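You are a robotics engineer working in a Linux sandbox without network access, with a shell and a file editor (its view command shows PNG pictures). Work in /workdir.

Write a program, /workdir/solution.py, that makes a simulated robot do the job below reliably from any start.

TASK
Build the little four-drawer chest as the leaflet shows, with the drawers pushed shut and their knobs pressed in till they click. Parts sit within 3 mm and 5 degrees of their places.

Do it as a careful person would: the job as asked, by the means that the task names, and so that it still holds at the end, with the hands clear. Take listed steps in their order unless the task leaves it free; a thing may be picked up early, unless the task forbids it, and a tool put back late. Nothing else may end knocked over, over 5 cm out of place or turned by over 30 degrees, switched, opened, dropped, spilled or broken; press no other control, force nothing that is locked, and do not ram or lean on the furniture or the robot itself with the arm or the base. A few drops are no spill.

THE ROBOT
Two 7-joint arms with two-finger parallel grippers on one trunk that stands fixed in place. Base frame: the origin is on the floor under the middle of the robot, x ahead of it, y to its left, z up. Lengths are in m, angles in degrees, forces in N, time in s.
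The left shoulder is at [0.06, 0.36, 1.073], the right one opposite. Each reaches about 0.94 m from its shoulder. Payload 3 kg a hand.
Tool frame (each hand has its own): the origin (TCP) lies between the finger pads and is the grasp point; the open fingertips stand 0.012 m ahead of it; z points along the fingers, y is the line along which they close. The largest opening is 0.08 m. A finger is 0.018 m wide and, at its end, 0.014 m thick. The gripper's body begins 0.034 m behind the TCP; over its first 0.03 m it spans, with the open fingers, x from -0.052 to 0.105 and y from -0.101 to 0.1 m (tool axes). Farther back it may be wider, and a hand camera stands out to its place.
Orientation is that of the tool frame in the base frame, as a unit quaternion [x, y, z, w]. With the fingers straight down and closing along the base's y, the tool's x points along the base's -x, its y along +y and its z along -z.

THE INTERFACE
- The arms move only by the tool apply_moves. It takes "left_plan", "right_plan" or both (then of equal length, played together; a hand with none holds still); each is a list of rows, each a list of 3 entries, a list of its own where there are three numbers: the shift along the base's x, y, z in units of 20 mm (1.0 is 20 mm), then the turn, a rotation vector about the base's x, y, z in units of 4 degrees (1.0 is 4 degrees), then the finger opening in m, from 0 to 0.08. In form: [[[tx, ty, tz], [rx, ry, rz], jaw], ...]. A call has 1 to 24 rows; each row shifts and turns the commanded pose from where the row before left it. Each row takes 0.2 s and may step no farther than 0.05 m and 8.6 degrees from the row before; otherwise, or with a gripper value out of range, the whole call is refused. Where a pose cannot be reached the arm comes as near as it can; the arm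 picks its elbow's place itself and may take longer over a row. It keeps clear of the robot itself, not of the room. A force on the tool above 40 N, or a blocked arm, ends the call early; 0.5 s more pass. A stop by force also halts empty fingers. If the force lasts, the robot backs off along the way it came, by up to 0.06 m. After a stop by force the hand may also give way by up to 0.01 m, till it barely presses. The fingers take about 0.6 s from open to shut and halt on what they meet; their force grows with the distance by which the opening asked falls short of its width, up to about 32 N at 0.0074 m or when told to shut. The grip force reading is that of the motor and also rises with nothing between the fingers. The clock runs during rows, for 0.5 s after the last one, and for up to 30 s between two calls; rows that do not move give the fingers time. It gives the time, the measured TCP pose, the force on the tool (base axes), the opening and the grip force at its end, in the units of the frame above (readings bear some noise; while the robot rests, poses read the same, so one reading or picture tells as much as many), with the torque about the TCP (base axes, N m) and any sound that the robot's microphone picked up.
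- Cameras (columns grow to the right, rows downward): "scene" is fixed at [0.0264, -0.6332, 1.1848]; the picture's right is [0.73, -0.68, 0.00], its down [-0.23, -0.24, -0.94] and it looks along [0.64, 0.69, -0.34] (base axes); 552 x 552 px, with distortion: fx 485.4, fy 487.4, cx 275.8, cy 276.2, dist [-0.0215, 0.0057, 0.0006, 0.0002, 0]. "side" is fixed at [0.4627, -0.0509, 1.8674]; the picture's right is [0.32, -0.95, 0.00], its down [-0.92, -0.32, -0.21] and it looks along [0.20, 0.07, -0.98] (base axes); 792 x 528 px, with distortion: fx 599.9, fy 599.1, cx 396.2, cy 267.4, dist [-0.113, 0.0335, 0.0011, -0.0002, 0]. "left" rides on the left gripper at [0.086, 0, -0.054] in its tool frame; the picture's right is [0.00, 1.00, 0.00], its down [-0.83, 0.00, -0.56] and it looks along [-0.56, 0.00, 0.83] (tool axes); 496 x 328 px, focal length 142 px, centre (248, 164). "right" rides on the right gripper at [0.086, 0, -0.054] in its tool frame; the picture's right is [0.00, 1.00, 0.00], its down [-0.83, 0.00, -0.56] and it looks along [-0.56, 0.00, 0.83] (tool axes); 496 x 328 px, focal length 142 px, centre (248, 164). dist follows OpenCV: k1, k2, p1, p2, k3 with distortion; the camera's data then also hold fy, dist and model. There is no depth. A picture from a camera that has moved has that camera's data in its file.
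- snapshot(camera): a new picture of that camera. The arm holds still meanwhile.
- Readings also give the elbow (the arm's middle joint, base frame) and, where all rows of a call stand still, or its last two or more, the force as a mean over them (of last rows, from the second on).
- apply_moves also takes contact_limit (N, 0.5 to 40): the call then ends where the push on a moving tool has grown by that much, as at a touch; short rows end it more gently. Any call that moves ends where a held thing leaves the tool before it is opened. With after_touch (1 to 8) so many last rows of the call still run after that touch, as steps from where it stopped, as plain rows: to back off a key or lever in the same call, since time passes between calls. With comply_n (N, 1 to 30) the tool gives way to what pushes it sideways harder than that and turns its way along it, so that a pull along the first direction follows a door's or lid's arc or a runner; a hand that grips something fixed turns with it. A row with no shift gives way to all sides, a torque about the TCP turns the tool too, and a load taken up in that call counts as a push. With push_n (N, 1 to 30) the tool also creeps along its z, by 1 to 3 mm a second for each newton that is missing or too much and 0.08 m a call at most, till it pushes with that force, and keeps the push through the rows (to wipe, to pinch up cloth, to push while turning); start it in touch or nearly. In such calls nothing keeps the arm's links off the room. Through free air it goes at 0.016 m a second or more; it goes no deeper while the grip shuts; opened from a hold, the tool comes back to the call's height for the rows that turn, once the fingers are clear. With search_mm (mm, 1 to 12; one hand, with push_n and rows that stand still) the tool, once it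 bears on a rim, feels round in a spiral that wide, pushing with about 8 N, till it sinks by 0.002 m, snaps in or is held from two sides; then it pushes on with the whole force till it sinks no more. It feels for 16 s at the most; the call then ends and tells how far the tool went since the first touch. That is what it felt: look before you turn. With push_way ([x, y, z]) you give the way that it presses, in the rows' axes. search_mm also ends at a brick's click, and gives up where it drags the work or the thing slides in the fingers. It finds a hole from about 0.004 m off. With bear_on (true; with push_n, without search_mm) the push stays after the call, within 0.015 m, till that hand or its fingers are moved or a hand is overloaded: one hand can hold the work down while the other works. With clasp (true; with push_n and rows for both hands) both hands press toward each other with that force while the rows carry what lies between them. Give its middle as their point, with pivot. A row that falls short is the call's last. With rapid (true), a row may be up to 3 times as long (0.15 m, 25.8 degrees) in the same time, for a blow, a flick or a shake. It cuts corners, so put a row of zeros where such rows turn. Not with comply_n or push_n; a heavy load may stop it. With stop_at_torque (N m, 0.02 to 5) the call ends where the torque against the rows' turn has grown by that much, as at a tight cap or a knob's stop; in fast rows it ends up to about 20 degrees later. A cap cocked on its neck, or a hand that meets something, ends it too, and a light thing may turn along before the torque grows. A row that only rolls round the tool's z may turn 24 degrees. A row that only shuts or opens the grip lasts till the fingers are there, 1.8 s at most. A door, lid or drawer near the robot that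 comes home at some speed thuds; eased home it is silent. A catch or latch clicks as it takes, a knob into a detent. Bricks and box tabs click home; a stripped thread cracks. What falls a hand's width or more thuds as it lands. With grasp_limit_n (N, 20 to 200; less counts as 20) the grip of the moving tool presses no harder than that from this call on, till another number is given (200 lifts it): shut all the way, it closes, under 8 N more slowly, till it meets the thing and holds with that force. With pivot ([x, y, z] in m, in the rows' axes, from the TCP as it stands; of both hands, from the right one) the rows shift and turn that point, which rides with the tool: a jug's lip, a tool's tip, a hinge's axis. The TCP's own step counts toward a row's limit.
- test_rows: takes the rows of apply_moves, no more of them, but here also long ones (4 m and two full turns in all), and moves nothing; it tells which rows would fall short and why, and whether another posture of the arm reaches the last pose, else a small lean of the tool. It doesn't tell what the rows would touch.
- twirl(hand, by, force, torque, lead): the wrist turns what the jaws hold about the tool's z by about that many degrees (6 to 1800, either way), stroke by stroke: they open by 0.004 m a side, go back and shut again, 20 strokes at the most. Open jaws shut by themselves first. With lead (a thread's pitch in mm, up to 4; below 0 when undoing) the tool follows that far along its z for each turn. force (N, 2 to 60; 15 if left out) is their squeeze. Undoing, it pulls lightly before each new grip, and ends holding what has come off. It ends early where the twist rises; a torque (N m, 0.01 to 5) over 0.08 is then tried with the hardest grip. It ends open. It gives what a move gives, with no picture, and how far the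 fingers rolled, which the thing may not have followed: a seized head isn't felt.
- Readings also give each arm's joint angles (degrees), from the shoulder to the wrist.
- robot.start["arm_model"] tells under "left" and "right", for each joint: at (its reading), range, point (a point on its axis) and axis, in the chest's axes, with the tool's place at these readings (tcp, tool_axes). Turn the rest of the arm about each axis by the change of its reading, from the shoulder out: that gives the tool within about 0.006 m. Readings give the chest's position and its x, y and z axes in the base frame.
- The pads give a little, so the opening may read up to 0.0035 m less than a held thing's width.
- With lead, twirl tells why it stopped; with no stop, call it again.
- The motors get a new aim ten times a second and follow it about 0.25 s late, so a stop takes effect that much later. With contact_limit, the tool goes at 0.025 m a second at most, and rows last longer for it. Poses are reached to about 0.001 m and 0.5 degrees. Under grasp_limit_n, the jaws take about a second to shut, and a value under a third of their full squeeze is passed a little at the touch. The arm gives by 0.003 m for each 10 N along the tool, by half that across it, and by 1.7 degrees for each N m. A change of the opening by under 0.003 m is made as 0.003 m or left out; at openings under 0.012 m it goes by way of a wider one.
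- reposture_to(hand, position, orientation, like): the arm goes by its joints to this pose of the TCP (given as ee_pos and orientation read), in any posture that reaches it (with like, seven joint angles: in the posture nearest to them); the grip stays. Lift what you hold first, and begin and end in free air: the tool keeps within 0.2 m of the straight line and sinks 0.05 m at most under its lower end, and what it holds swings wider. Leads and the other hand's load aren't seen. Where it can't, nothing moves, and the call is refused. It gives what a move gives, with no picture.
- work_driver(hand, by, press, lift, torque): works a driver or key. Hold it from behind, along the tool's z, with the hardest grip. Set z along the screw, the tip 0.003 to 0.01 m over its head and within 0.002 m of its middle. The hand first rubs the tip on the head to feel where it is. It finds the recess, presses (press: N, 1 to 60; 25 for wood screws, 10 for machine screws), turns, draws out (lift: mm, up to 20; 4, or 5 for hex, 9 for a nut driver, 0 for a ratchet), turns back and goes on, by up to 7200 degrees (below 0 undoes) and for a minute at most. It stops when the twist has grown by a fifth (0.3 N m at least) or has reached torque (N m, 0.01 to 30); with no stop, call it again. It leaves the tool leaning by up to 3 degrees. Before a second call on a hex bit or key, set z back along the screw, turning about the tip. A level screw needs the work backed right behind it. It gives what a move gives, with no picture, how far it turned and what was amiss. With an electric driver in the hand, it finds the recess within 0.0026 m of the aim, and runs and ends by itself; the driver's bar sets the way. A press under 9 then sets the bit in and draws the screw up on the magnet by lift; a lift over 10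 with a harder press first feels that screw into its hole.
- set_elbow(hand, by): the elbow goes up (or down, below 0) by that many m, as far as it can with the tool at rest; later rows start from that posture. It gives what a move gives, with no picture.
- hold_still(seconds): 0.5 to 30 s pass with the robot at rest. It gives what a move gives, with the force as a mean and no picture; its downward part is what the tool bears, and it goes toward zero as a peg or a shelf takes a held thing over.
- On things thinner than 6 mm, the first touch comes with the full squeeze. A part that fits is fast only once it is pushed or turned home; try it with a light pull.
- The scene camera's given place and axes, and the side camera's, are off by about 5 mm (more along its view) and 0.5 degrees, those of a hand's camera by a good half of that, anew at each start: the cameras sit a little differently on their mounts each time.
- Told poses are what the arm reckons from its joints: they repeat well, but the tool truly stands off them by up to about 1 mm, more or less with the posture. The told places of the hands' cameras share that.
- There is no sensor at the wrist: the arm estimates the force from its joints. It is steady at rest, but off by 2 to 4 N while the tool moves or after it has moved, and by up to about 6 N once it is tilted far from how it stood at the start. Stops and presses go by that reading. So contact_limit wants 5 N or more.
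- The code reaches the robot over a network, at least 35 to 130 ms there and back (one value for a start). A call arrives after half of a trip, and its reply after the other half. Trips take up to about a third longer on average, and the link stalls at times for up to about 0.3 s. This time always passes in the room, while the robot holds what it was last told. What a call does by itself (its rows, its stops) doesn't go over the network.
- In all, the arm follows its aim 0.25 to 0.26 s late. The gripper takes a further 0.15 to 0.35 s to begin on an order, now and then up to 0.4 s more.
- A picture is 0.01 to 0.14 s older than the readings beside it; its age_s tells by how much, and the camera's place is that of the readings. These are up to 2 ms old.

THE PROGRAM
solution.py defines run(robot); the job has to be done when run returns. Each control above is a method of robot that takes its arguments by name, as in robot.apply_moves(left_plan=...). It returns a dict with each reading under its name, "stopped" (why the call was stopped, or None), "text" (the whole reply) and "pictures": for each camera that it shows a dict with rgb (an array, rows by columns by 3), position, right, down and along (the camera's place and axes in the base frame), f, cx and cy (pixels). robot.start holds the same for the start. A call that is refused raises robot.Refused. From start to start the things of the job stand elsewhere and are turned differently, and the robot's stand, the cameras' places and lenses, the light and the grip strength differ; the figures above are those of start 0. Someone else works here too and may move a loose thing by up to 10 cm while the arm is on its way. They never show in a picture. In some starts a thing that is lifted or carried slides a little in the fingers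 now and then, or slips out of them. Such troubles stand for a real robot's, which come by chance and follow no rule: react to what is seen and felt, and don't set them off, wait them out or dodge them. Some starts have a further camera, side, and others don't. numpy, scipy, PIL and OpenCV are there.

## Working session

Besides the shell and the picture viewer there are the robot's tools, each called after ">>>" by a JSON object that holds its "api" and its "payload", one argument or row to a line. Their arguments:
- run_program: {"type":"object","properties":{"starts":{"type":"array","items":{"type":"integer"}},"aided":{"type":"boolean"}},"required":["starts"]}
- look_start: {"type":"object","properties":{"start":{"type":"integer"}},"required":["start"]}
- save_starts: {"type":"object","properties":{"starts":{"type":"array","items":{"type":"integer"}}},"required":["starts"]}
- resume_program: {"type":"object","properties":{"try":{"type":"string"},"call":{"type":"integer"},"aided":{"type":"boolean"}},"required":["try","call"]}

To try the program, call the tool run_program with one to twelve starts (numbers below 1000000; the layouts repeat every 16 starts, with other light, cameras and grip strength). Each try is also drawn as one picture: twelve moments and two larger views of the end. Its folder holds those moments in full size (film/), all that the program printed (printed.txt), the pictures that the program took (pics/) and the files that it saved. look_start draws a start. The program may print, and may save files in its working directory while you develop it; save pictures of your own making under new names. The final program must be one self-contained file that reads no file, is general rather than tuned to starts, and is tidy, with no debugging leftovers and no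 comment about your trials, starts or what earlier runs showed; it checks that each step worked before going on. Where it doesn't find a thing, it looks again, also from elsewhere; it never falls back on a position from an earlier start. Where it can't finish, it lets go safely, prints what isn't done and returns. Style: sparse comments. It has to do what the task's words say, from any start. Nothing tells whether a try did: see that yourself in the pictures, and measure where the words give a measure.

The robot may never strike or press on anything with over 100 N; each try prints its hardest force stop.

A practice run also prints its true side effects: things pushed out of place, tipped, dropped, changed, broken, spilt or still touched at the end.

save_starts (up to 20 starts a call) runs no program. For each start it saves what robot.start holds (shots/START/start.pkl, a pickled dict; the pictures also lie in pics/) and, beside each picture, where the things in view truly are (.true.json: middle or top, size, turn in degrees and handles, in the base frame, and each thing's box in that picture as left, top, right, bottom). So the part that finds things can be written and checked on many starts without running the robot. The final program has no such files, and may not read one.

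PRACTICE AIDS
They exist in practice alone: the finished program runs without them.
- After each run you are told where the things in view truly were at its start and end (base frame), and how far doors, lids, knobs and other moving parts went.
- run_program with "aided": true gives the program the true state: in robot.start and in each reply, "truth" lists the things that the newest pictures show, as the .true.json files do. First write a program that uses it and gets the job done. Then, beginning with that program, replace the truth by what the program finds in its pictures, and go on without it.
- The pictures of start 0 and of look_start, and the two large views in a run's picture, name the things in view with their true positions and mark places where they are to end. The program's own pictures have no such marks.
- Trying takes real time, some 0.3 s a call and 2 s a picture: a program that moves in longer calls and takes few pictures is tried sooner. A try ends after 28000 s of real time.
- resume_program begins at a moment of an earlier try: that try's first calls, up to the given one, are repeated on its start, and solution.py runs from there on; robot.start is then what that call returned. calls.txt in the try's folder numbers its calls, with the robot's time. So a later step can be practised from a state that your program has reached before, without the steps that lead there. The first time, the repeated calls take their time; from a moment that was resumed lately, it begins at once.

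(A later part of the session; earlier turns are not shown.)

View /tmp/a.png

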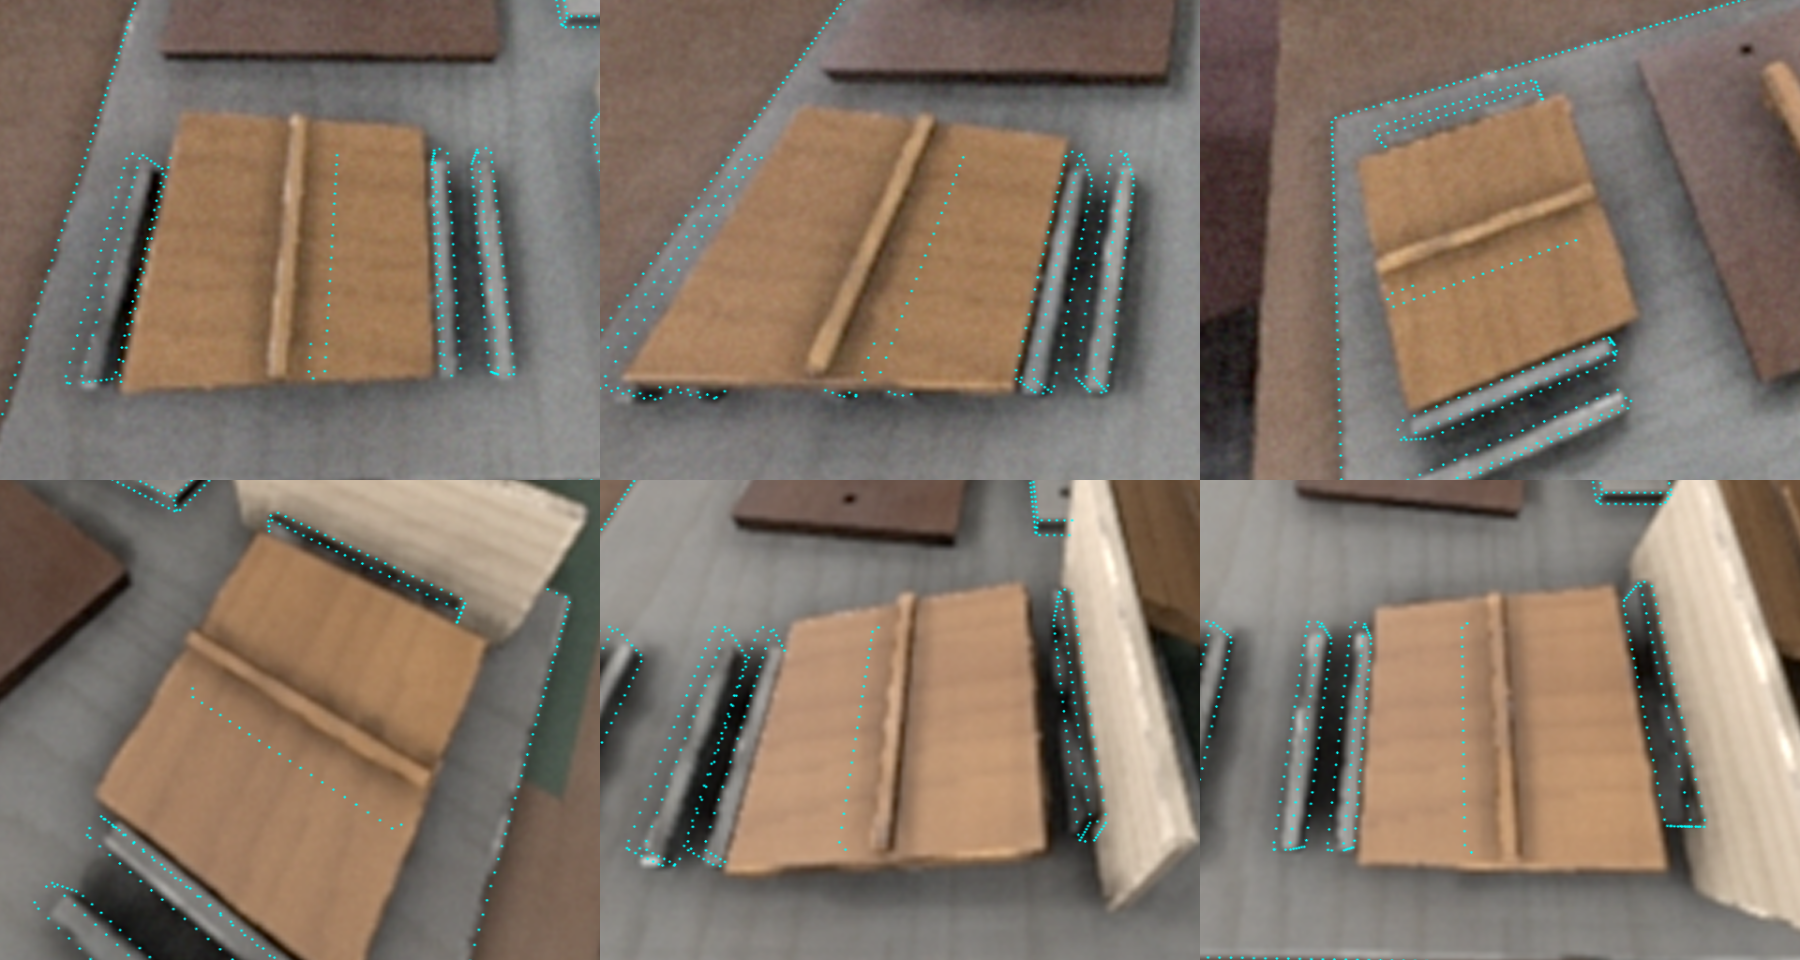

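```bash
cd /workdir; wc -l src/*.py; ls; cat src/a_base.py src/b_shapes.py
```

```text
    81 src/a_base.py
   132 src/b_shapes.py
    27 src/c_parts.py
   270 src/d_vision.py
   186 src/d_visionb.py
    52 src/e_kin.py
   195 src/f_arm.py
   272 src/g_world.py
   208 src/h_mover.py
   110 src/i_seer.py
   364 src/j_handler.py
   355 src/k_job.py
  2252 total
build.py
collect1.py
devlib.py
dv.py
e1.py
e2.py
e3.py
e4.py
e5.py
e6.py
e7.py
e8.py
ed.py
f1.py
f2.py
f3.py
f4.py
f5.py
f6.py
f7.py
f8.py
fl.py
lib.py
m1.py
mall.sh
mock.py
mont.py
msweep.py
mv.py
pics
q1.py
q10.py
q11.py
q12.py
q13.py
q14.py
q15.py
q16.py
q2.py
q3.py
q4.py
q5.py
q6.py
q7.py
q8.py
q9.py
runs
shots
solution.py
src
src_030
src_040
src_043
src_044
src_045
src_046
src_047
start0
t1.py
t10.py
t11.py
t12.py
t13.py
t2.py
t3.py
t4.py
t5.py
t6.py
t7.py
t8.py
t9.py
tab.py
tab2.py
tv.py
u1.py
u10.py
u11.py
u12.py
u13.py
u14.py
u15.py
u2.py
u3.py
u4.py
u5.py
u6.py
u7.py
u8.py
u9.py
v
w1.py
w10.py
w11.py
w12.py
w2.py
w3.py
w4.py
w5.py
w6.py
w7.py
w8.py
w9.py
way.pkl
x0.py
x1.py
x2.py
"""Builds the four-drawer chest. Parts are found by fitting their edges to the hand cameras' pictures."""
import copy
import functools
import itertools
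import re
from collections import namedtuple

import cv2
import numpy as np
from scipy import fft, linalg, ndimage
from scipy.spatial import cKDTree
from scipy.spatial.transform import Rotation

MM = 0.001
UP = np.array([0.0, 0.0, 1.0])
HANDS = ("left", "right")


# ---------------------------------------------------------------- frames

def frame(p=(0, 0, 0), R=None):
    T = np.eye(4)
    T[:3, 3] = p
    if R is not None:
        T[:3, :3] = R
    return T


def mm(x, y, z):
    return frame(np.array([x, y, z]) * MM)


def turn(axis, degrees):
    return frame(R=Rotation.from_euler(axis, degrees, degrees=True).as_matrix())


def inv(T):
    return frame(-T[:3, :3].T @ T[:3, 3], T[:3, :3].T)


def move(T, points):
    return np.asarray(points) @ T[:3, :3].T + T[:3, 3]


def shifted(T, d):
    return frame(d) @ T


def nudged(T, step):
    """T shifted by step[:3] and turned about its own origin by step[3:], in its parent's axes."""
    return frame(T[:3, 3] + step[:3], Rotation.from_rotvec(step[3:]).as_matrix() @ T[:3, :3])


def between(A, B):
    return np.r_[B[:3, 3] - A[:3, 3], Rotation.from_matrix(B[:3, :3] @ A[:3, :3].T).as_rotvec()]


def apart(A, B):
    d = between(A, B)
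    return np.linalg.norm(d[:3]), np.degrees(np.linalg.norm(d[3:]))


def yaw_of(T):
    return np.degrees(np.arctan2(T[1, 0], T[0, 0]))


def upright(T):
    return T[2, 2] > 0.997


def flat(x, y, z, yaw):
    return frame((x, y, z)) @ turn("z", yaw)


def wrap(degrees):
    return (degrees + 180) % 360 - 180


def unit(v):
    return v / np.maximum(np.linalg.norm(v, axis=-1, keepdims=True), 1e-12)


# ---------------------------------------------------------------- shapes

class Shape:
    """Boxes (x0, x1, y0, y1, z0, z1), rods and hole rims (axis, centre, radius[, half length]), bare lines. In mm."""

    def __init__(self, boxes=(), rods=(), holes=(), wires=(), step=2.0):
        self.given_rods, self.given_holes = rods, holes
        self.boxes = np.array(boxes, float).reshape(-1, 3, 2) * MM
        self.rods = [(a, np.array(c) * MM, r * MM, h * MM) for a, c, r, h in rods]
        lines = self._box_edges(step * MM)
        for axis, centre, radius, half in self.rods:
            for sign in (-1, 1):
                end = np.eye(3)[axis] * sign
                lines.append(self._ring(axis, centre + end * half, radius, end, 1))
        for axis, centre, radius in holes:
            centre, side = np.array(centre) * MM, np.eye(3)[axis]
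            out = -side if self.holds(centre[None] + side * 2e-4)[0] else side
            lines.append(self._ring(axis, centre, radius * MM, out, 0))
        for a, b in np.array(wires) * MM:
            lines.append((np.linspace(a, b, 8), np.tile(unit(b - a), (8, 1)), np.zeros((8, 3))))
        self.points, self.tangents, self.outward = (np.vstack([l[i] for l in lines]) for i in range(3))
        self.line = np.concatenate([np.full(len(l[0]), i) for i, l in enumerate(lines)])
        self.low, self.high = self.points.min(0), self.points.max(0)
        halves = [(c, np.where(np.arange(3) == a, h, r)) for a, c, r, h in self.rods]
        self.solids = np.vstack([self.boxes] + [np.c_[c - h, c + h][None] for c, h in halves])
        self.middle, self.radius = (self.low + self.high) / 2, np.linalg.norm(self.high - self.low) / 2

    @staticmethod
    def _ring(axis, centre, radius, end, bulge):
        a = np.linspace(0, 2 * np.pi, 24, endpoint=False)[:, None]
        u, v = np.eye(3)[(axis + 1) % 3], np.eye(3)[(axis + 2) % 3]
        radial = np.cos(a) * u + np.sin(a) * v
        return centre + radius * radial, np.cos(a) * v - np.sin(a) * u, end + bulge * radial

    def _box_edges(self, step):
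        spans = {}
        for box, axis in itertools.product(self.boxes, range(3)):
            for a, b in itertools.product(box[(axis + 1) % 3], box[(axis + 2) % 3]):
                spans.setdefault((axis, round(a, 6), round(b, 6)), []).extend(box[axis])
        lines = []
        for (axis, a, b), ends in spans.items():
            t, u, v = np.eye(3)[[axis, (axis + 1) % 3, (axis + 2) % 3]]
            count = max(1, int(round((max(ends) - min(ends)) / step)))
            along = min(ends) + (np.arange(count) + 0.503) / count * (max(ends) - min(ends))
            points = along[:, None] * t + a * u + b * v
            corners = np.array([u + v, u - v, v - u, -u - v])
            filled = np.array([self.holds(points + 5e-5 * c) for c in corners]).T
            keep = filled.sum(1) % 2 == 1
            if keep.any():
                lines.append((points[keep], np.tile(t, (keep.sum(), 1)), -(filled @ corners)[keep]))
        return lines

    def holds(self, points):
        p = points[:, None]
        return ((p > self.boxes[..., 0]) & (p < self.boxes[..., 1])).all(2).any(1)

    def core(self):
        """Some points scattered through the shape's boxes."""
        points = np.random.default_rng(0).uniform(self.low, self.high, (2000, 3))
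        return points[self.holds(points)][:150]

    def alike(self, T):
        """The poses in which the shape takes up about the same room as at T."""
        size = self.high - self.low
        return [T @ frame(self.middle, R) @ frame(-self.middle) for R in Rotation.create_group("O").as_matrix()
                if np.abs(np.abs(R @ size) - size).max() < 0.015]

    def near(self, points, margin):
        p = points[((points > self.low - margin) & (points < self.high + margin)).all(1)][:, None]
        return ((p > self.solids[..., 0] - margin) & (p < self.solids[..., 1] + margin)).all(2).any()

    def distance(self, points):
        """From points to the shape's bounding box."""
        return np.linalg.norm(points - np.clip(points, self.low, self.high), axis=-1)

    def outline(self, eye):
        """Edge samples as seen from eye: the fixed ones and the rods' two sides."""
        parts = [(self.points, self.tangents, self.outward, self.line)]
        for i, (axis, centre, radius, half) in enumerate(self.rods):
            t = np.eye(3)[axis]
            across = (eye - centre) * (1 - t)
            lean = min(radius / np.linalg.norm(across), 1.0)
            along = np.linspace(-half, half, max(3, int(2 * half / MM)))[1:-1, None] * t
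            for sign in (-1, 1):
                out = lean * unit(across) + sign * np.sqrt(1 - lean ** 2) * np.cross(t, unit(across))
                parts.append((centre + radius * out + along, np.tile(t, (len(along), 1)),
                              np.tile(out, (len(along), 1)), np.full(len(along), 900 + 2 * i + (sign > 0))))
        return [np.concatenate(column) for column in zip(*parts)]

    def hides(self, eye, points):
        hidden = boxes_hide(self.boxes, eye, points)
        for axis, centre, radius, half in self.rods:
            side = np.arange(3) != axis
            o, d = eye - centre, points - eye + 1e-12
            a, b = (d[:, side] ** 2).sum(1), d[:, side] @ o[side]
            root = np.sqrt(np.maximum(b * b - a * (o[side] @ o[side] - radius ** 2), 0))
            caps = (np.array([[-half], [half]]) - o[axis]) / d[:, axis]
            near, far = np.maximum((-b - root) / a, caps.min(0)), np.minimum((root - b) / a, caps.max(0))
            hidden |= (near < far) & (near < 1) & (far > 0)
        return hidden


def boxes_hide(boxes, eye, points):
    t = (boxes[None] - eye[:, None]) / (points - eye + 1e-12)[:, None, :, None]
    near, far = np.minimum(t[..., 0], t[..., 1]).max(2), np.maximum(t[..., 0], t[..., 1]).min(2)
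    return ((near < far) & (near < 1) & (far > 0)).any(1)


def touch(a, A, b, B, margin=0.0):
    """Whether shape a at pose A comes within margin of shape b at pose B."""
    X = inv(A) @ B
    if a.distance(move(X, b.middle)) > b.radius + 2 * abs(margin):
        return False
    return a.near(move(X, b.points), margin) or b.near(move(inv(X), a.points), margin)


def mirrored(boxes):
    return [(-b[1], -b[0]) + tuple(b[2:]) for b in boxes]


def joined(members, step=2.0):
    """One shape of several, each given with a pose that is square to the axes."""
    boxes, rods, holes = [], [], []
    for shape, T in members:
        boxes += [np.sort(move(T, box.T), 0).T.ravel().round(6) / MM for box in shape.boxes]
        for kept, given in ((rods, shape.given_rods), (holes, shape.given_holes)):
            kept += [(np.abs(T[:3, axis]).argmax(), move(T, np.array(centre) * MM) / MM, *sizes)
                     for axis, centre, *sizes in given]
    return Shape(boxes, rods, holes, step=step)
```

```bash
cd /workdir; cat src/c_parts.py; cat src/j_handler.py
```

```text
# Parts in their own axes: x to the right as seen from the chest's front, y to the back, z up from the foot.
PITCH = 67.3
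SLOT_WALLS = [(6.25, PITCH - 6.25, -50.25, 56.25, 14, 22), (PITCH + 6.25, 92, -50.25, 56.25, 14, 22)]
PLINTH = Shape([(-92, 92, -72, 72, 0, 14), (-92, 92, -72, -50.25, 14, 22), (-92, 92, 56.25, 72, 14, 22),
                (-6.25, 6.25, 43.25, 56.25, 14, 22)] + SLOT_WALLS + mirrored(SLOT_WALLS))
SIDE_BOXES = [(-6, 6, -53, 41, 0, 104), (-6, 1, 41, 47.6, 0, 104), (-6, 6, 47.6, 53, 0, 104), (6, 12, -50, 40, 54, 59)]
LEFT_SIDE = Shape(SIDE_BOXES, holes=[(2, (0, -3, 104), 4.25)])
RIGHT_SIDE = Shape(mirrored(SIDE_BOXES), holes=[(2, (0, -3, 104), 4.25)])
MIDDLE = Shape([(-6, 6, -46.5, 46.5, 0, 104), (-12, 12, -43.5, 46.5, 54, 59)])
BACK = Shape([(-65.5, 65.5, -3, 3, 0, 95.5)])
DOWEL = Shape(rods=[(2, (0, 0, 15), 4, 13.9), (2, (0, 0, 15), 2.9, 15)])
DOWEL_HOLE = Shape(holes=[(2, (0, 0, 14.1), 4.25)], wires=[((x, -35, 14.1), (x, 35, 14.1)) for x in (-6, 6)])
TOP = Shape([(-86, 86, -60, 60, 0, 14)], rods=[(0, (0, 0, 31), 7, 39)],
            holes=[(2, (-PITCH, 0, 14), 4.25), (2, (PITCH, 0, 14), 4.25)])
DRAWER_WALL = [(22.5, 27, -37.5, 46.5, 0, 43.5)]
DRAWER = Shape([(-27, 27, -46.5, -37.5, 0, 43.5), (-22.5, 22.5, 42, 46.5, 0, 40.5), (-22.5, 22.5, -37.5, 42, 0, 4)]
               + DRAWER_WALL + mirrored(DRAWER_WALL), holes=[(1, (0, -46.5, 22), 3)])
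KNOB = Shape(rods=[(1, (0, -6.7, 0), 9, 6), (1, (0, 2.3, 0), 5, 3), (1, (0, 9, 0), 3, 3.7)])
KNOB_CORE = np.mgrid[-5:6:2.5, -11:3:2.5, 0:1].reshape(3, -1).T * MM

RAILS = [(x + a, x + b, -123, -44, 9, 35) for x in (-99, -34, 31.5) for a, b in ((-12, -6.5), (6.5, 12))]
RACK = Shape([(-144, 145, -155, 155, 0, 9), (94, 130, 30, 130, 9, 21), (98, 103, -115, -25, 9, 35.5),
              (109.6, 114.6, -115, -25, 9, 35.5)] + RAILS, step=4)
BOARD = Shape([(-138, 138, -123.5, 123.5, 0, 9)], step=4)
BENCH = Shape([(-25, 600, -650, 650, -40, 0)], step=8)
COLUMNS = (-109.5, -36.5, 36.5, 109.5)


# ---------------------------------------------------------------- picking up and putting down

# The tool's pose in the part's frame, the opening to come with, the width read when it is held,
# and how far off the middle the open fingers come down.
Grip = namedtuple("Grip", "pose jaw width aside", defaults=[0])
Carry = namedtuple("Carry", "part grip way risk")
FRONT_TILT = 47


def grips(point, headings, tilts, jaw, width, flip=False):
    return [Grip(tool_at(np.array(point) * MM, heading, tilt, flip), jaw * MM, width * MM)
            for tilt in tilts for heading in headings]


def fingertip(T, jaw=0.0):
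    """The lowest point of the fingers, or the middle of their lowest edge."""
    x, y = -np.sign(T[2, :2]) * (np.abs(T[2, :2]) > 0.1)
    return move(T, (0.009 * x, (0.0145 + jaw / 2) * y, 0.0124))


def on_tips(T, jaw=0.0):
    """The tool pose that has the lowest point of its fingers where T has its origin."""
    return shifted(T, T[:3, 3] - fingertip(T, jaw))


def pinch(point, side, heading, tilt, flip, width):
    """The fingers' very tips on a narrow thing, coming from one side along the part's x."""
    tool = mm(*point) @ turn("y", 90 * side) @ on_tips(tool_at((0, 0, 0), heading, tilt, flip))
    return Grip(tool, (width + 14) * MM, width * MM)


PANEL_GRIPS = grips((0, 0, 90), (90, -90), (0, 15, 28), 32, 12)
BACK_GRIPS = [grip for x in (-34, 34) for grip in grips((x, 0, 87.5), (0, 180), (0, 12), 22, 6)]
DOWEL_GRIPS = [grip._replace(pose=grip.pose @ mm(x, 0, 0)) for tilt, x in ((0, 0), (20, 0), (0, 4), (0, -4), (36, 0))
               for grip in grips((0, 0, 31), range(0, 360, 30), (tilt,), 24, 7)]
TOP_GRIPS = grips((0, 0, 33), (0, 180), (0, 20, 35), 40, 14)
DRAWER_GRIPS = [grip._replace(aside=aside * MM) for jaw, aside in ((59, 0), (59, 1.2), (59, -1.2), (57, 0))
                for grip in grips((0, -43.5, 41), (90,), (FRONT_TILT,), jaw, 54, True)]
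KNOB_GRIPS = grips((0, -11, 11), (90,), (FRONT_TILT,), 30, 16.5, True)
SHIFTING_GRIPS = {DRAWER: grips((0, -42, 44), (0, 180), (0, 15), 26, 9),
                  KNOB: grips((0, -6.7, 8.5), (90, -90), (0,), 30, 16.5) + grips((0, 0, 8), (0, 180), (0, 15), 38, 25.4)
                  + grips((0, -6.7, 10.5), (90, -90), (20,), 30, 16.5)}
# A lying panel is lifted by one end of its rib; the other hand then takes it by the other end of its top edge.
RIB_GRIPS = [pinch((7.1 * side, -30 * end, 56.5), side, 90 * end, tilt, flip, 5)
             for tilt in (12, 0, 28) for flip in (False, True) for end in (1, -1) for side in (1, -1)]
END_GRIPS = [grip for flip in (False, True) for end in (1, -1)
             for grip in grips((0, -25 * end, 90), (90 * end,), (15, 28), 32, 12, flip)]
# Offsets in mm at which a held part feels for its opening: along the finger pads, and across them.
PECKS = [(0, 0), (1.6, 0), (-1.6, 0), (0, 1.3), (0, -1.3), (3.2, 0), (-3.2, 0), (4.8, 0), (-4.8, 0)]


def backed(T, height):
    """The tool drawn back along its fingers till it is so much higher."""
    return shifted(T, T[:3, 2] * height / T[2, 2])


def taking(part, grip):
    return part.pose @ grip.pose @ frame((0, grip.aside, 0))


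def safest_first(options):
    """Puts off the options with little room for the fingers, and even more those that have failed before."""
    later = []
    for option in options:
        if option[2].risk:
            later.append(option)
        else:
            yield option
    yield from sorted(later, key=lambda option: option[2].risk)


def lifted(take):
    """Where the tool takes a thing first: up, and a hand that leans far also back, from under what overhangs it."""
    return backed(raised(take, 0.012), 0.03 * (take[2, 2] > -0.72))


def leaning(corner, roll, pitch):
    """A panel's lean that makes one corner of its foot the lowest point."""
    return frame(corner) @ turn("y", np.sign(corner[0]) * roll) @ turn("x", -np.sign(corner[1]) * pitch) @ frame(-corner)


def misfit(shape, T, seat):
    """How far the lower part of a shape is from its seat, as a share of what is allowed."""
    points = shape.points[shape.points[:, 2] < 0.02]
    return np.abs((move(T, points) - move(seat, points)) / (0.003, 0.003, 0.0025)).max()


class Handler(Seer):
    def __init__(self, robot):
        super().__init__(robot)
        self.misses = []

    def carries(self, parts, grips, ref, way):
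        """Options for taking one of the parts along the way, a list of its poses in the frame of ref."""
        for part, grip in itertools.product(parts, grips):
            take, put = taking(part, grip), [ref.pose @ X @ grip.pose for X in way]
            top = max(take[2, 3] + part.shape.high[2] + 0.03, put[0][2, 3])
            poses = [backed(take, 0.045), take, lifted(take), at_height(lifted(take), top), at_height(put[0], top), *put]
            fetching = sampled([take, poses[0], raised(poses[0], 0.08), *poses[:4]], 0.015, 9)
            for arm in self.nearest_arms(take, put[-1]):
                if (arm is not self.steadying and in_range(arm, poses) and clear(fetching, grip.jaw, self.obstacles(arm))
                        and clear(sampled(poses[4:], 0.015, 9), grip.jaw, self.obstacles(arm, part))):
                    tight = part.shape is DOWEL and not clear(fetching[:4], grip.jaw, self.obstacles(arm, part), 3 * MM)
                    failed = sum(apart(take, T)[0] < 2 * MM and abs(take[:3, 1] @ T[:3, 1]) > 0.99 for T in self.misses)
                    yield arm, poses, Carry(part, grip, way, tight + 2 * failed)

    def fetch(self, options):
        """Picks up the part of the first option that works; returns the arm and the way for it, or None."""
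        option = self.choose(safest_first(options))
        if option:
            arm, _, carry = option
            self.grasp(arm, carry.part, carry.grip)
            return arm, carry.way

    def grasp(self, arm, part, grip):
        take = functools.partial(taking, part, grip)
        hover = move(part.pose, part.shape.points)[:, 2].max() - take()[2, 3] + 0.022
        arm.jaw, planned = grip.jaw, part.pose
        self.travel(arm, backed(take(), max(hover + 0.02, 0.045)))
        for _ in range(4):
            view = arm.look()
            moved = self.sight(view, part)
            if np.any(np.greater(apart(planned, part.pose), (0.012, 8))):
                raise Trouble(f"the {part.name} has been moved")
            if moved < 1.5 * MM and arm.pose[2, 3] < take()[2, 3] + hover + 0.01:
                break
            arm.go(backed(take(), hover), pace=0.02)
        if part.shape is DOWEL:
            self.triangulate(arm, view, part)
            arm.go(backed(take(), hover - 0.006), pace=0.02)
        if arm.feel(between(arm.aim, take())[:3]) and arm.pose[2, 3] > take()[2, 3] + 2.5 * MM:
            self.misses.append(take())
            raise Trouble(f"the fingers met something on their way to the {part.name}", part)
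        for tries_left in (1, 0):
            arm.grip(0)
            arm.rest()
            excess = arm.width - grip.width
            if abs(excess) < 3 * MM:
                break
            arm.grip(grip.jaw)
            if excess < 0 or not tries_left:
                self.misses.append(take())
                raise Trouble(f"the fingers missed the {part.name}", part)
            arm.shift(UP * 2 * MM)  # they may have shut on its holder
        arm.grip_used, arm.held, part.origin = grip, part, part.pose
        offset = (inv(arm.pose) @ take())[:3, 3] * (1, 0, 1)
        part.pose = part.gripped = shifted(inv(grip.pose), offset)
        part.hand = arm.hand
        if arm.other.held:
            giver, arm.other.held = arm.other, None
            giver.grip(giver.grip_used.jaw)
            giver.shift(-giver.pose[:3, 2] * 0.1)
        taken = arm.aim
        arm.go(raised(taken, 0.012), lifted(taken), pace=0.008)

    def release(self, arm, away):
        part, arm.held = arm.held, None
        part.pose, part.hand = arm.pose @ part.pose, None
        arm.grip(arm.grip_used.jaw)
        arm.rest(1)
        arm.shift(away, 0.01)

    def tool_for(self, arm, pose):
        return pose @ inv(arm.held.pose)

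    def short(self, arm, pose, way):
        """How far the held part still has to go along the way to get to a pose."""
        return between(arm.pose @ arm.held.pose, pose)[:3] @ way

    def advance(self, arm, pose, limit=6):
        """Moves the held part to a pose, by the hand's true lean, unless it touches something first."""
        reached = frame(arm.aim[:3, 3], arm.pose[:3, :3]) @ arm.held.pose
        return arm.feel(between(reached, pose)[:3], limit)

    def observe(self, arm, ref):
        """Measures the held part and the chest in one picture."""
        view, chest = arm.look(), self.world.chest
        self.sight_held(view, arm.held)
        if arm.held.shape is DRAWER and (arm.grip_used.pose @ arm.held.pose)[2, 3] < -6 * MM:
            raise Trouble("the drawer has slid to the fingertips")
        if arm.held is not self.world.top and self.sight(view, chest, 0.4) > 0.012:  # the top hides it
            raise Trouble("the chest has been moved")
        if ref is not chest:
            ref.pose, play = chest.pose @ ref.seat, 1.5 if ref.shape is DOWEL_HOLE else 0.7  # a side panel may lean
            fit([view], {ref: sigmas(play, 0.7, 0, 0, 0, 0.5, chest.pose[:3, :3])}, self.world.scene, (2, 1.2))

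    def align(self, arm, ref, X, standoff=None):
        """Brings the held part to X in the frame of ref, as the hand's camera sees the two."""
        for look in range(4):
            self.observe(arm, ref)
            goal = self.tool_for(arm, ref.pose @ X)
            off, angle = apart(arm.aim, goal)
            if look and off < MM and angle < 0.4:
                break
            if standoff is not None and (off > 4 * MM or angle > 2):
                arm.go(self.tool_for(arm, ref.pose @ standoff), pace=0.008)
            arm.go(goal, pace=0.008)

    def enter(self, arm, goal, way, depth, sunk):
        """Gets the held part to sink so far into an opening of this depth before the goal; feels for it if need be."""
        aside, start = arm.pose[:3, 1], depth + 0.003
        across, inside = unit(np.cross(aside, way)), depth - sunk
        for a, b in PECKS:
            offset = (a * across + b * aside) * MM
            if not self.advance(arm, shifted(goal, offset - way * start)):
                self.advance(arm, shifted(goal, offset - way * max(depth - 0.022, -0.004)))
            if self.short(arm, goal, way) > inside:
                arm.press(way, 9, 3)
            if self.short(arm, goal, way) < inside:
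                arm.held.pose = arm.held.gripped = shifted(arm.held.pose, -offset @ arm.pose[:3, :3])
                return True
            start = self.short(arm, goal, way) + 0.003
            arm.shift(-way * 0.005)
        self.advance(arm, shifted(goal, -way * inside))
        arm.press(way, 9, 2, search_mm=3)
        return self.short(arm, goal, way) < inside

    def corner_first(self, arm, goal, corner):
        """Dips a corner of the leaning panel into its slot, slides it to the slot's end and side, and rights it."""
        side, end = np.sign(corner[:2])
        stages = [(-2, -2.5, 5, 1.5), (-2, 1, 5, 1.5), (-2, 2, 5, 0), (1.5, 2, 5, 0), (2.5, 2, 0, 0)]
        poses = [goal @ mm(side * x, end * y, 7) @ leaning(corner, roll, pitch) for x, y, roll, pitch in stages]
        arm.go(self.tool_for(arm, raised(poses[0], 0.008)), pace=0.008)
        self.advance(arm, raised(poses[0], -0.005), 5)
        tools = sampled([self.tool_for(arm, T) for T in poses], 0.002, 1)
        arm.play([between(A, B) for A, B in zip(tools, tools[1:])], push_n=6, push_way=[0, 0, -1])

    def lower(self, arm, seat, depth, corner=None):
        """Lowers the held part into its seat on the chest, which it enters so far above it."""
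        part, chest = arm.held, self.world.chest
        ref = Part("hole", DOWEL_HOLE, frame(seat[:3, 3])) if part.shape is DOWEL else chest
        above = raised(seat, depth + 0.018)
        self.travel(arm, self.tool_for(arm, chest.pose @ above))
        for _ in range(3):
            self.align(arm, ref, raised(inv(ref.seat) @ seat, depth + 0.01))
            goal = ref.pose @ inv(ref.seat) @ seat
            if corner is not None:
                self.corner_first(arm, goal, corner)
            elif self.enter(arm, goal, -UP, depth, min(depth / 4, 0.007)) and self.short(arm, goal, -UP) > 2 * MM:
                arm.feel(-UP * (self.short(arm, goal, -UP) + 0.004), 12)
            arm.press(-UP, 12, 3)
            # A part that is well inside is not lifted again, as that would lift its seat too.
            inside = abs(self.short(arm, goal, -UP)) < (0.6 * depth if corner is None else 1.8 * MM)
            if not inside:
                self.observe(arm, chest)
            if inside or misfit(part.shape, arm.pose @ part.pose, chest.pose @ seat) < 1:
                high = part.shape is DOWEL or self.short(arm, goal, -UP) > 2 * MM
                self.release(arm, UP * 0.04)
                if high:
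                    self.tamp(arm, part, goal)
                self.world.attach(part, seat)
                return self.sight(arm.look(), chest, 0.35)
            arm.shift(UP * (depth + 0.012 - self.short(arm, goal, -UP)), 0.006)
        arm.go(self.tool_for(arm, chest.pose @ above), pace=0.008)
        raise Trouble(f"the {part.name} does not go into its seat", chest)

    def tamp(self, arm, part, goal):
        """Pushes a part down to the goal with the shut fingertips, which also feel whether it is there."""
        head = move(goal, (0, 0, part.shape.high[2]))

        def proud():
            return fingertip(arm.pose)[2] - head[2]

        arm.grip(0)
        self.try_travel(arm, tool_at(head + UP * 0.04, yaw_of(arm.aim) + 180))
        arm.go(shifted(arm.aim, (head - fingertip(arm.aim)) * (1, 1, 0)), pace=0.015)
        arm.feel(-UP * (proud() + 0.003))
        arm.press(-UP, 12, 5)
        if proud() > 1.2 * MM:
            arm.press(-UP, 30, 8, bear_on=True)
            for _ in range(15):
                before = proud()
                arm.call("hold_still", seconds=6)
                if before - proud() < 0.2 * MM:
                    break
        left = proud()
        arm.shift(UP * 0.048, 0.008)
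        if left < -5 * MM:
            raise Trouble(f"the {part.name} is not in its seat", part)
        if left > 3 * MM:
            print(f"The {part.name} stands {left / MM:.0f} mm proud of its place.")

    def set_down(self, arm, pose, height=0.018):
        """Sets the held part down by feel, from so high over its place."""
        part = arm.held
        self.travel(arm, self.tool_for(arm, raised(pose, height)))
        self.sight_held(arm.look(), part)
        arm.go(self.tool_for(arm, raised(pose, height)), pace=0.008)
        arm.feel(-UP * (height + 0.008), 5)
        self.release(arm, -arm.pose[:3, 2] * 0.04)
        part.pose = pose
        self.sight(arm.look(), part)

    def put_back(self, arm):
        """Returns what the hand holds to where it was taken, else sets it down on what is below."""
        part = arm.held
        for alone, height in itertools.product((False, True), (0.06, 0.03, 0.09)):
            if alone:
                self.leave_chest()
            if self.route(arm, self.tool_for(arm, raised(part.origin, height))):
                return self.set_down(arm, part.origin, height)
        arm.feel(-UP * (move(arm.pose @ part.pose, part.shape.points)[:, 2].min() - self.world.level + 0.005), 5)
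        self.release(arm, UP * 0.04)
        raise Trouble(f"the {part.name} could not be put back", part)

    def let_go(self, arm):
        """Frees the hand of what it holds, or draws it back from what it is close to."""
        if arm.held:
            self.put_back(arm)
        elif arm is not self.steadying and not clear([arm.pose], arm.width, self.obstacles(arm), 0.004):
            arm.shift(-arm.pose[:3, 2] * 0.04, 0.01)

    def relocate(self, part, grips, places):
        """Sets the part down at the first of the places that an arm can take it to."""
        bench = self.world.bench
        for T in places:
            taken = self.fetch(self.carries([part], grips, bench, [inv(bench.pose) @ X for X in (raised(T, 0.015), T)]))
            if taken:
                self.set_down(taken[0], T)
                return True

    def receipts(self, giver, tool, pose, part, ways):
        """Options for the other hand to take a panel at this pose, off the giver's tool, along one of the ways."""
        for grip, way in ways:
            take = pose @ grip.pose
            poses = [backed(take, 0.065), take] + [self.world.chest.pose @ X @ grip.pose for X in way]
            if take[2, 2] < -0.4 and clear(sampled(poses[:2], 0.02, 9), grip.jaw, [hand_at(tool, 0.02)], 0.008):
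                yield giver.other, poses, Carry(part, grip, way, 0)

    def offers(self, part, ways):
        """Options for lifting a panel by its rib to where the other hand can take it."""
        bench, y = self.world.bench, self.world.gap_middle(0.1)[0]
        for yaw, lean, grip, hand in itertools.product((0, 35, -35, 70, -70), (45, 60), RIB_GRIPS, (1, -1)):
            side = np.sign(grip.pose[0, 3])
            X = flat(0.08, y, 0.17, 90 * hand * side + yaw) @ turn("y", -side * lean)
            ribbed = np.isclose((side * part.shape.points[:, 0]).max(), 12 * MM)
            for arm, poses, carry in self.carries([part] * int(ribbed), [grip], bench, [X]):
                onward = self.receipts(arm, poses[-1], bench.pose @ X, part, ways)
                if arm.hand == HANDS[hand < 0] and any(self.postures(taker, way) for taker, way, _ in onward):
                    yield arm, poses, carry

    def hand_over(self, part, ways):
        """Gets a lying panel into a hand by its top edge; returns what fetch does."""
        taken = self.fetch(self.offers(part, ways))
        if not taken:
            return None
        giver, (X,) = taken
        self.travel(giver, self.tool_for(giver, self.world.bench.pose @ X))
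        self.sight_held(giver.look(), part)
        held, origin = part.pose, part.origin
        part.pose, part.hand, self.steadying = giver.pose @ held, None, giver
        try:
            taken = self.fetch(self.receipts(giver, giver.pose, part.pose, part, ways))
        finally:
            self.steadying = None
            part.origin = origin if giver.held else part.holder.pose @ part.home
            if giver.held:
                part.pose, part.hand = held, giver.hand
        if not taken:
            raise Trouble(f"the other hand cannot take the {part.name}")
        self.retire(giver)
        return taken
```

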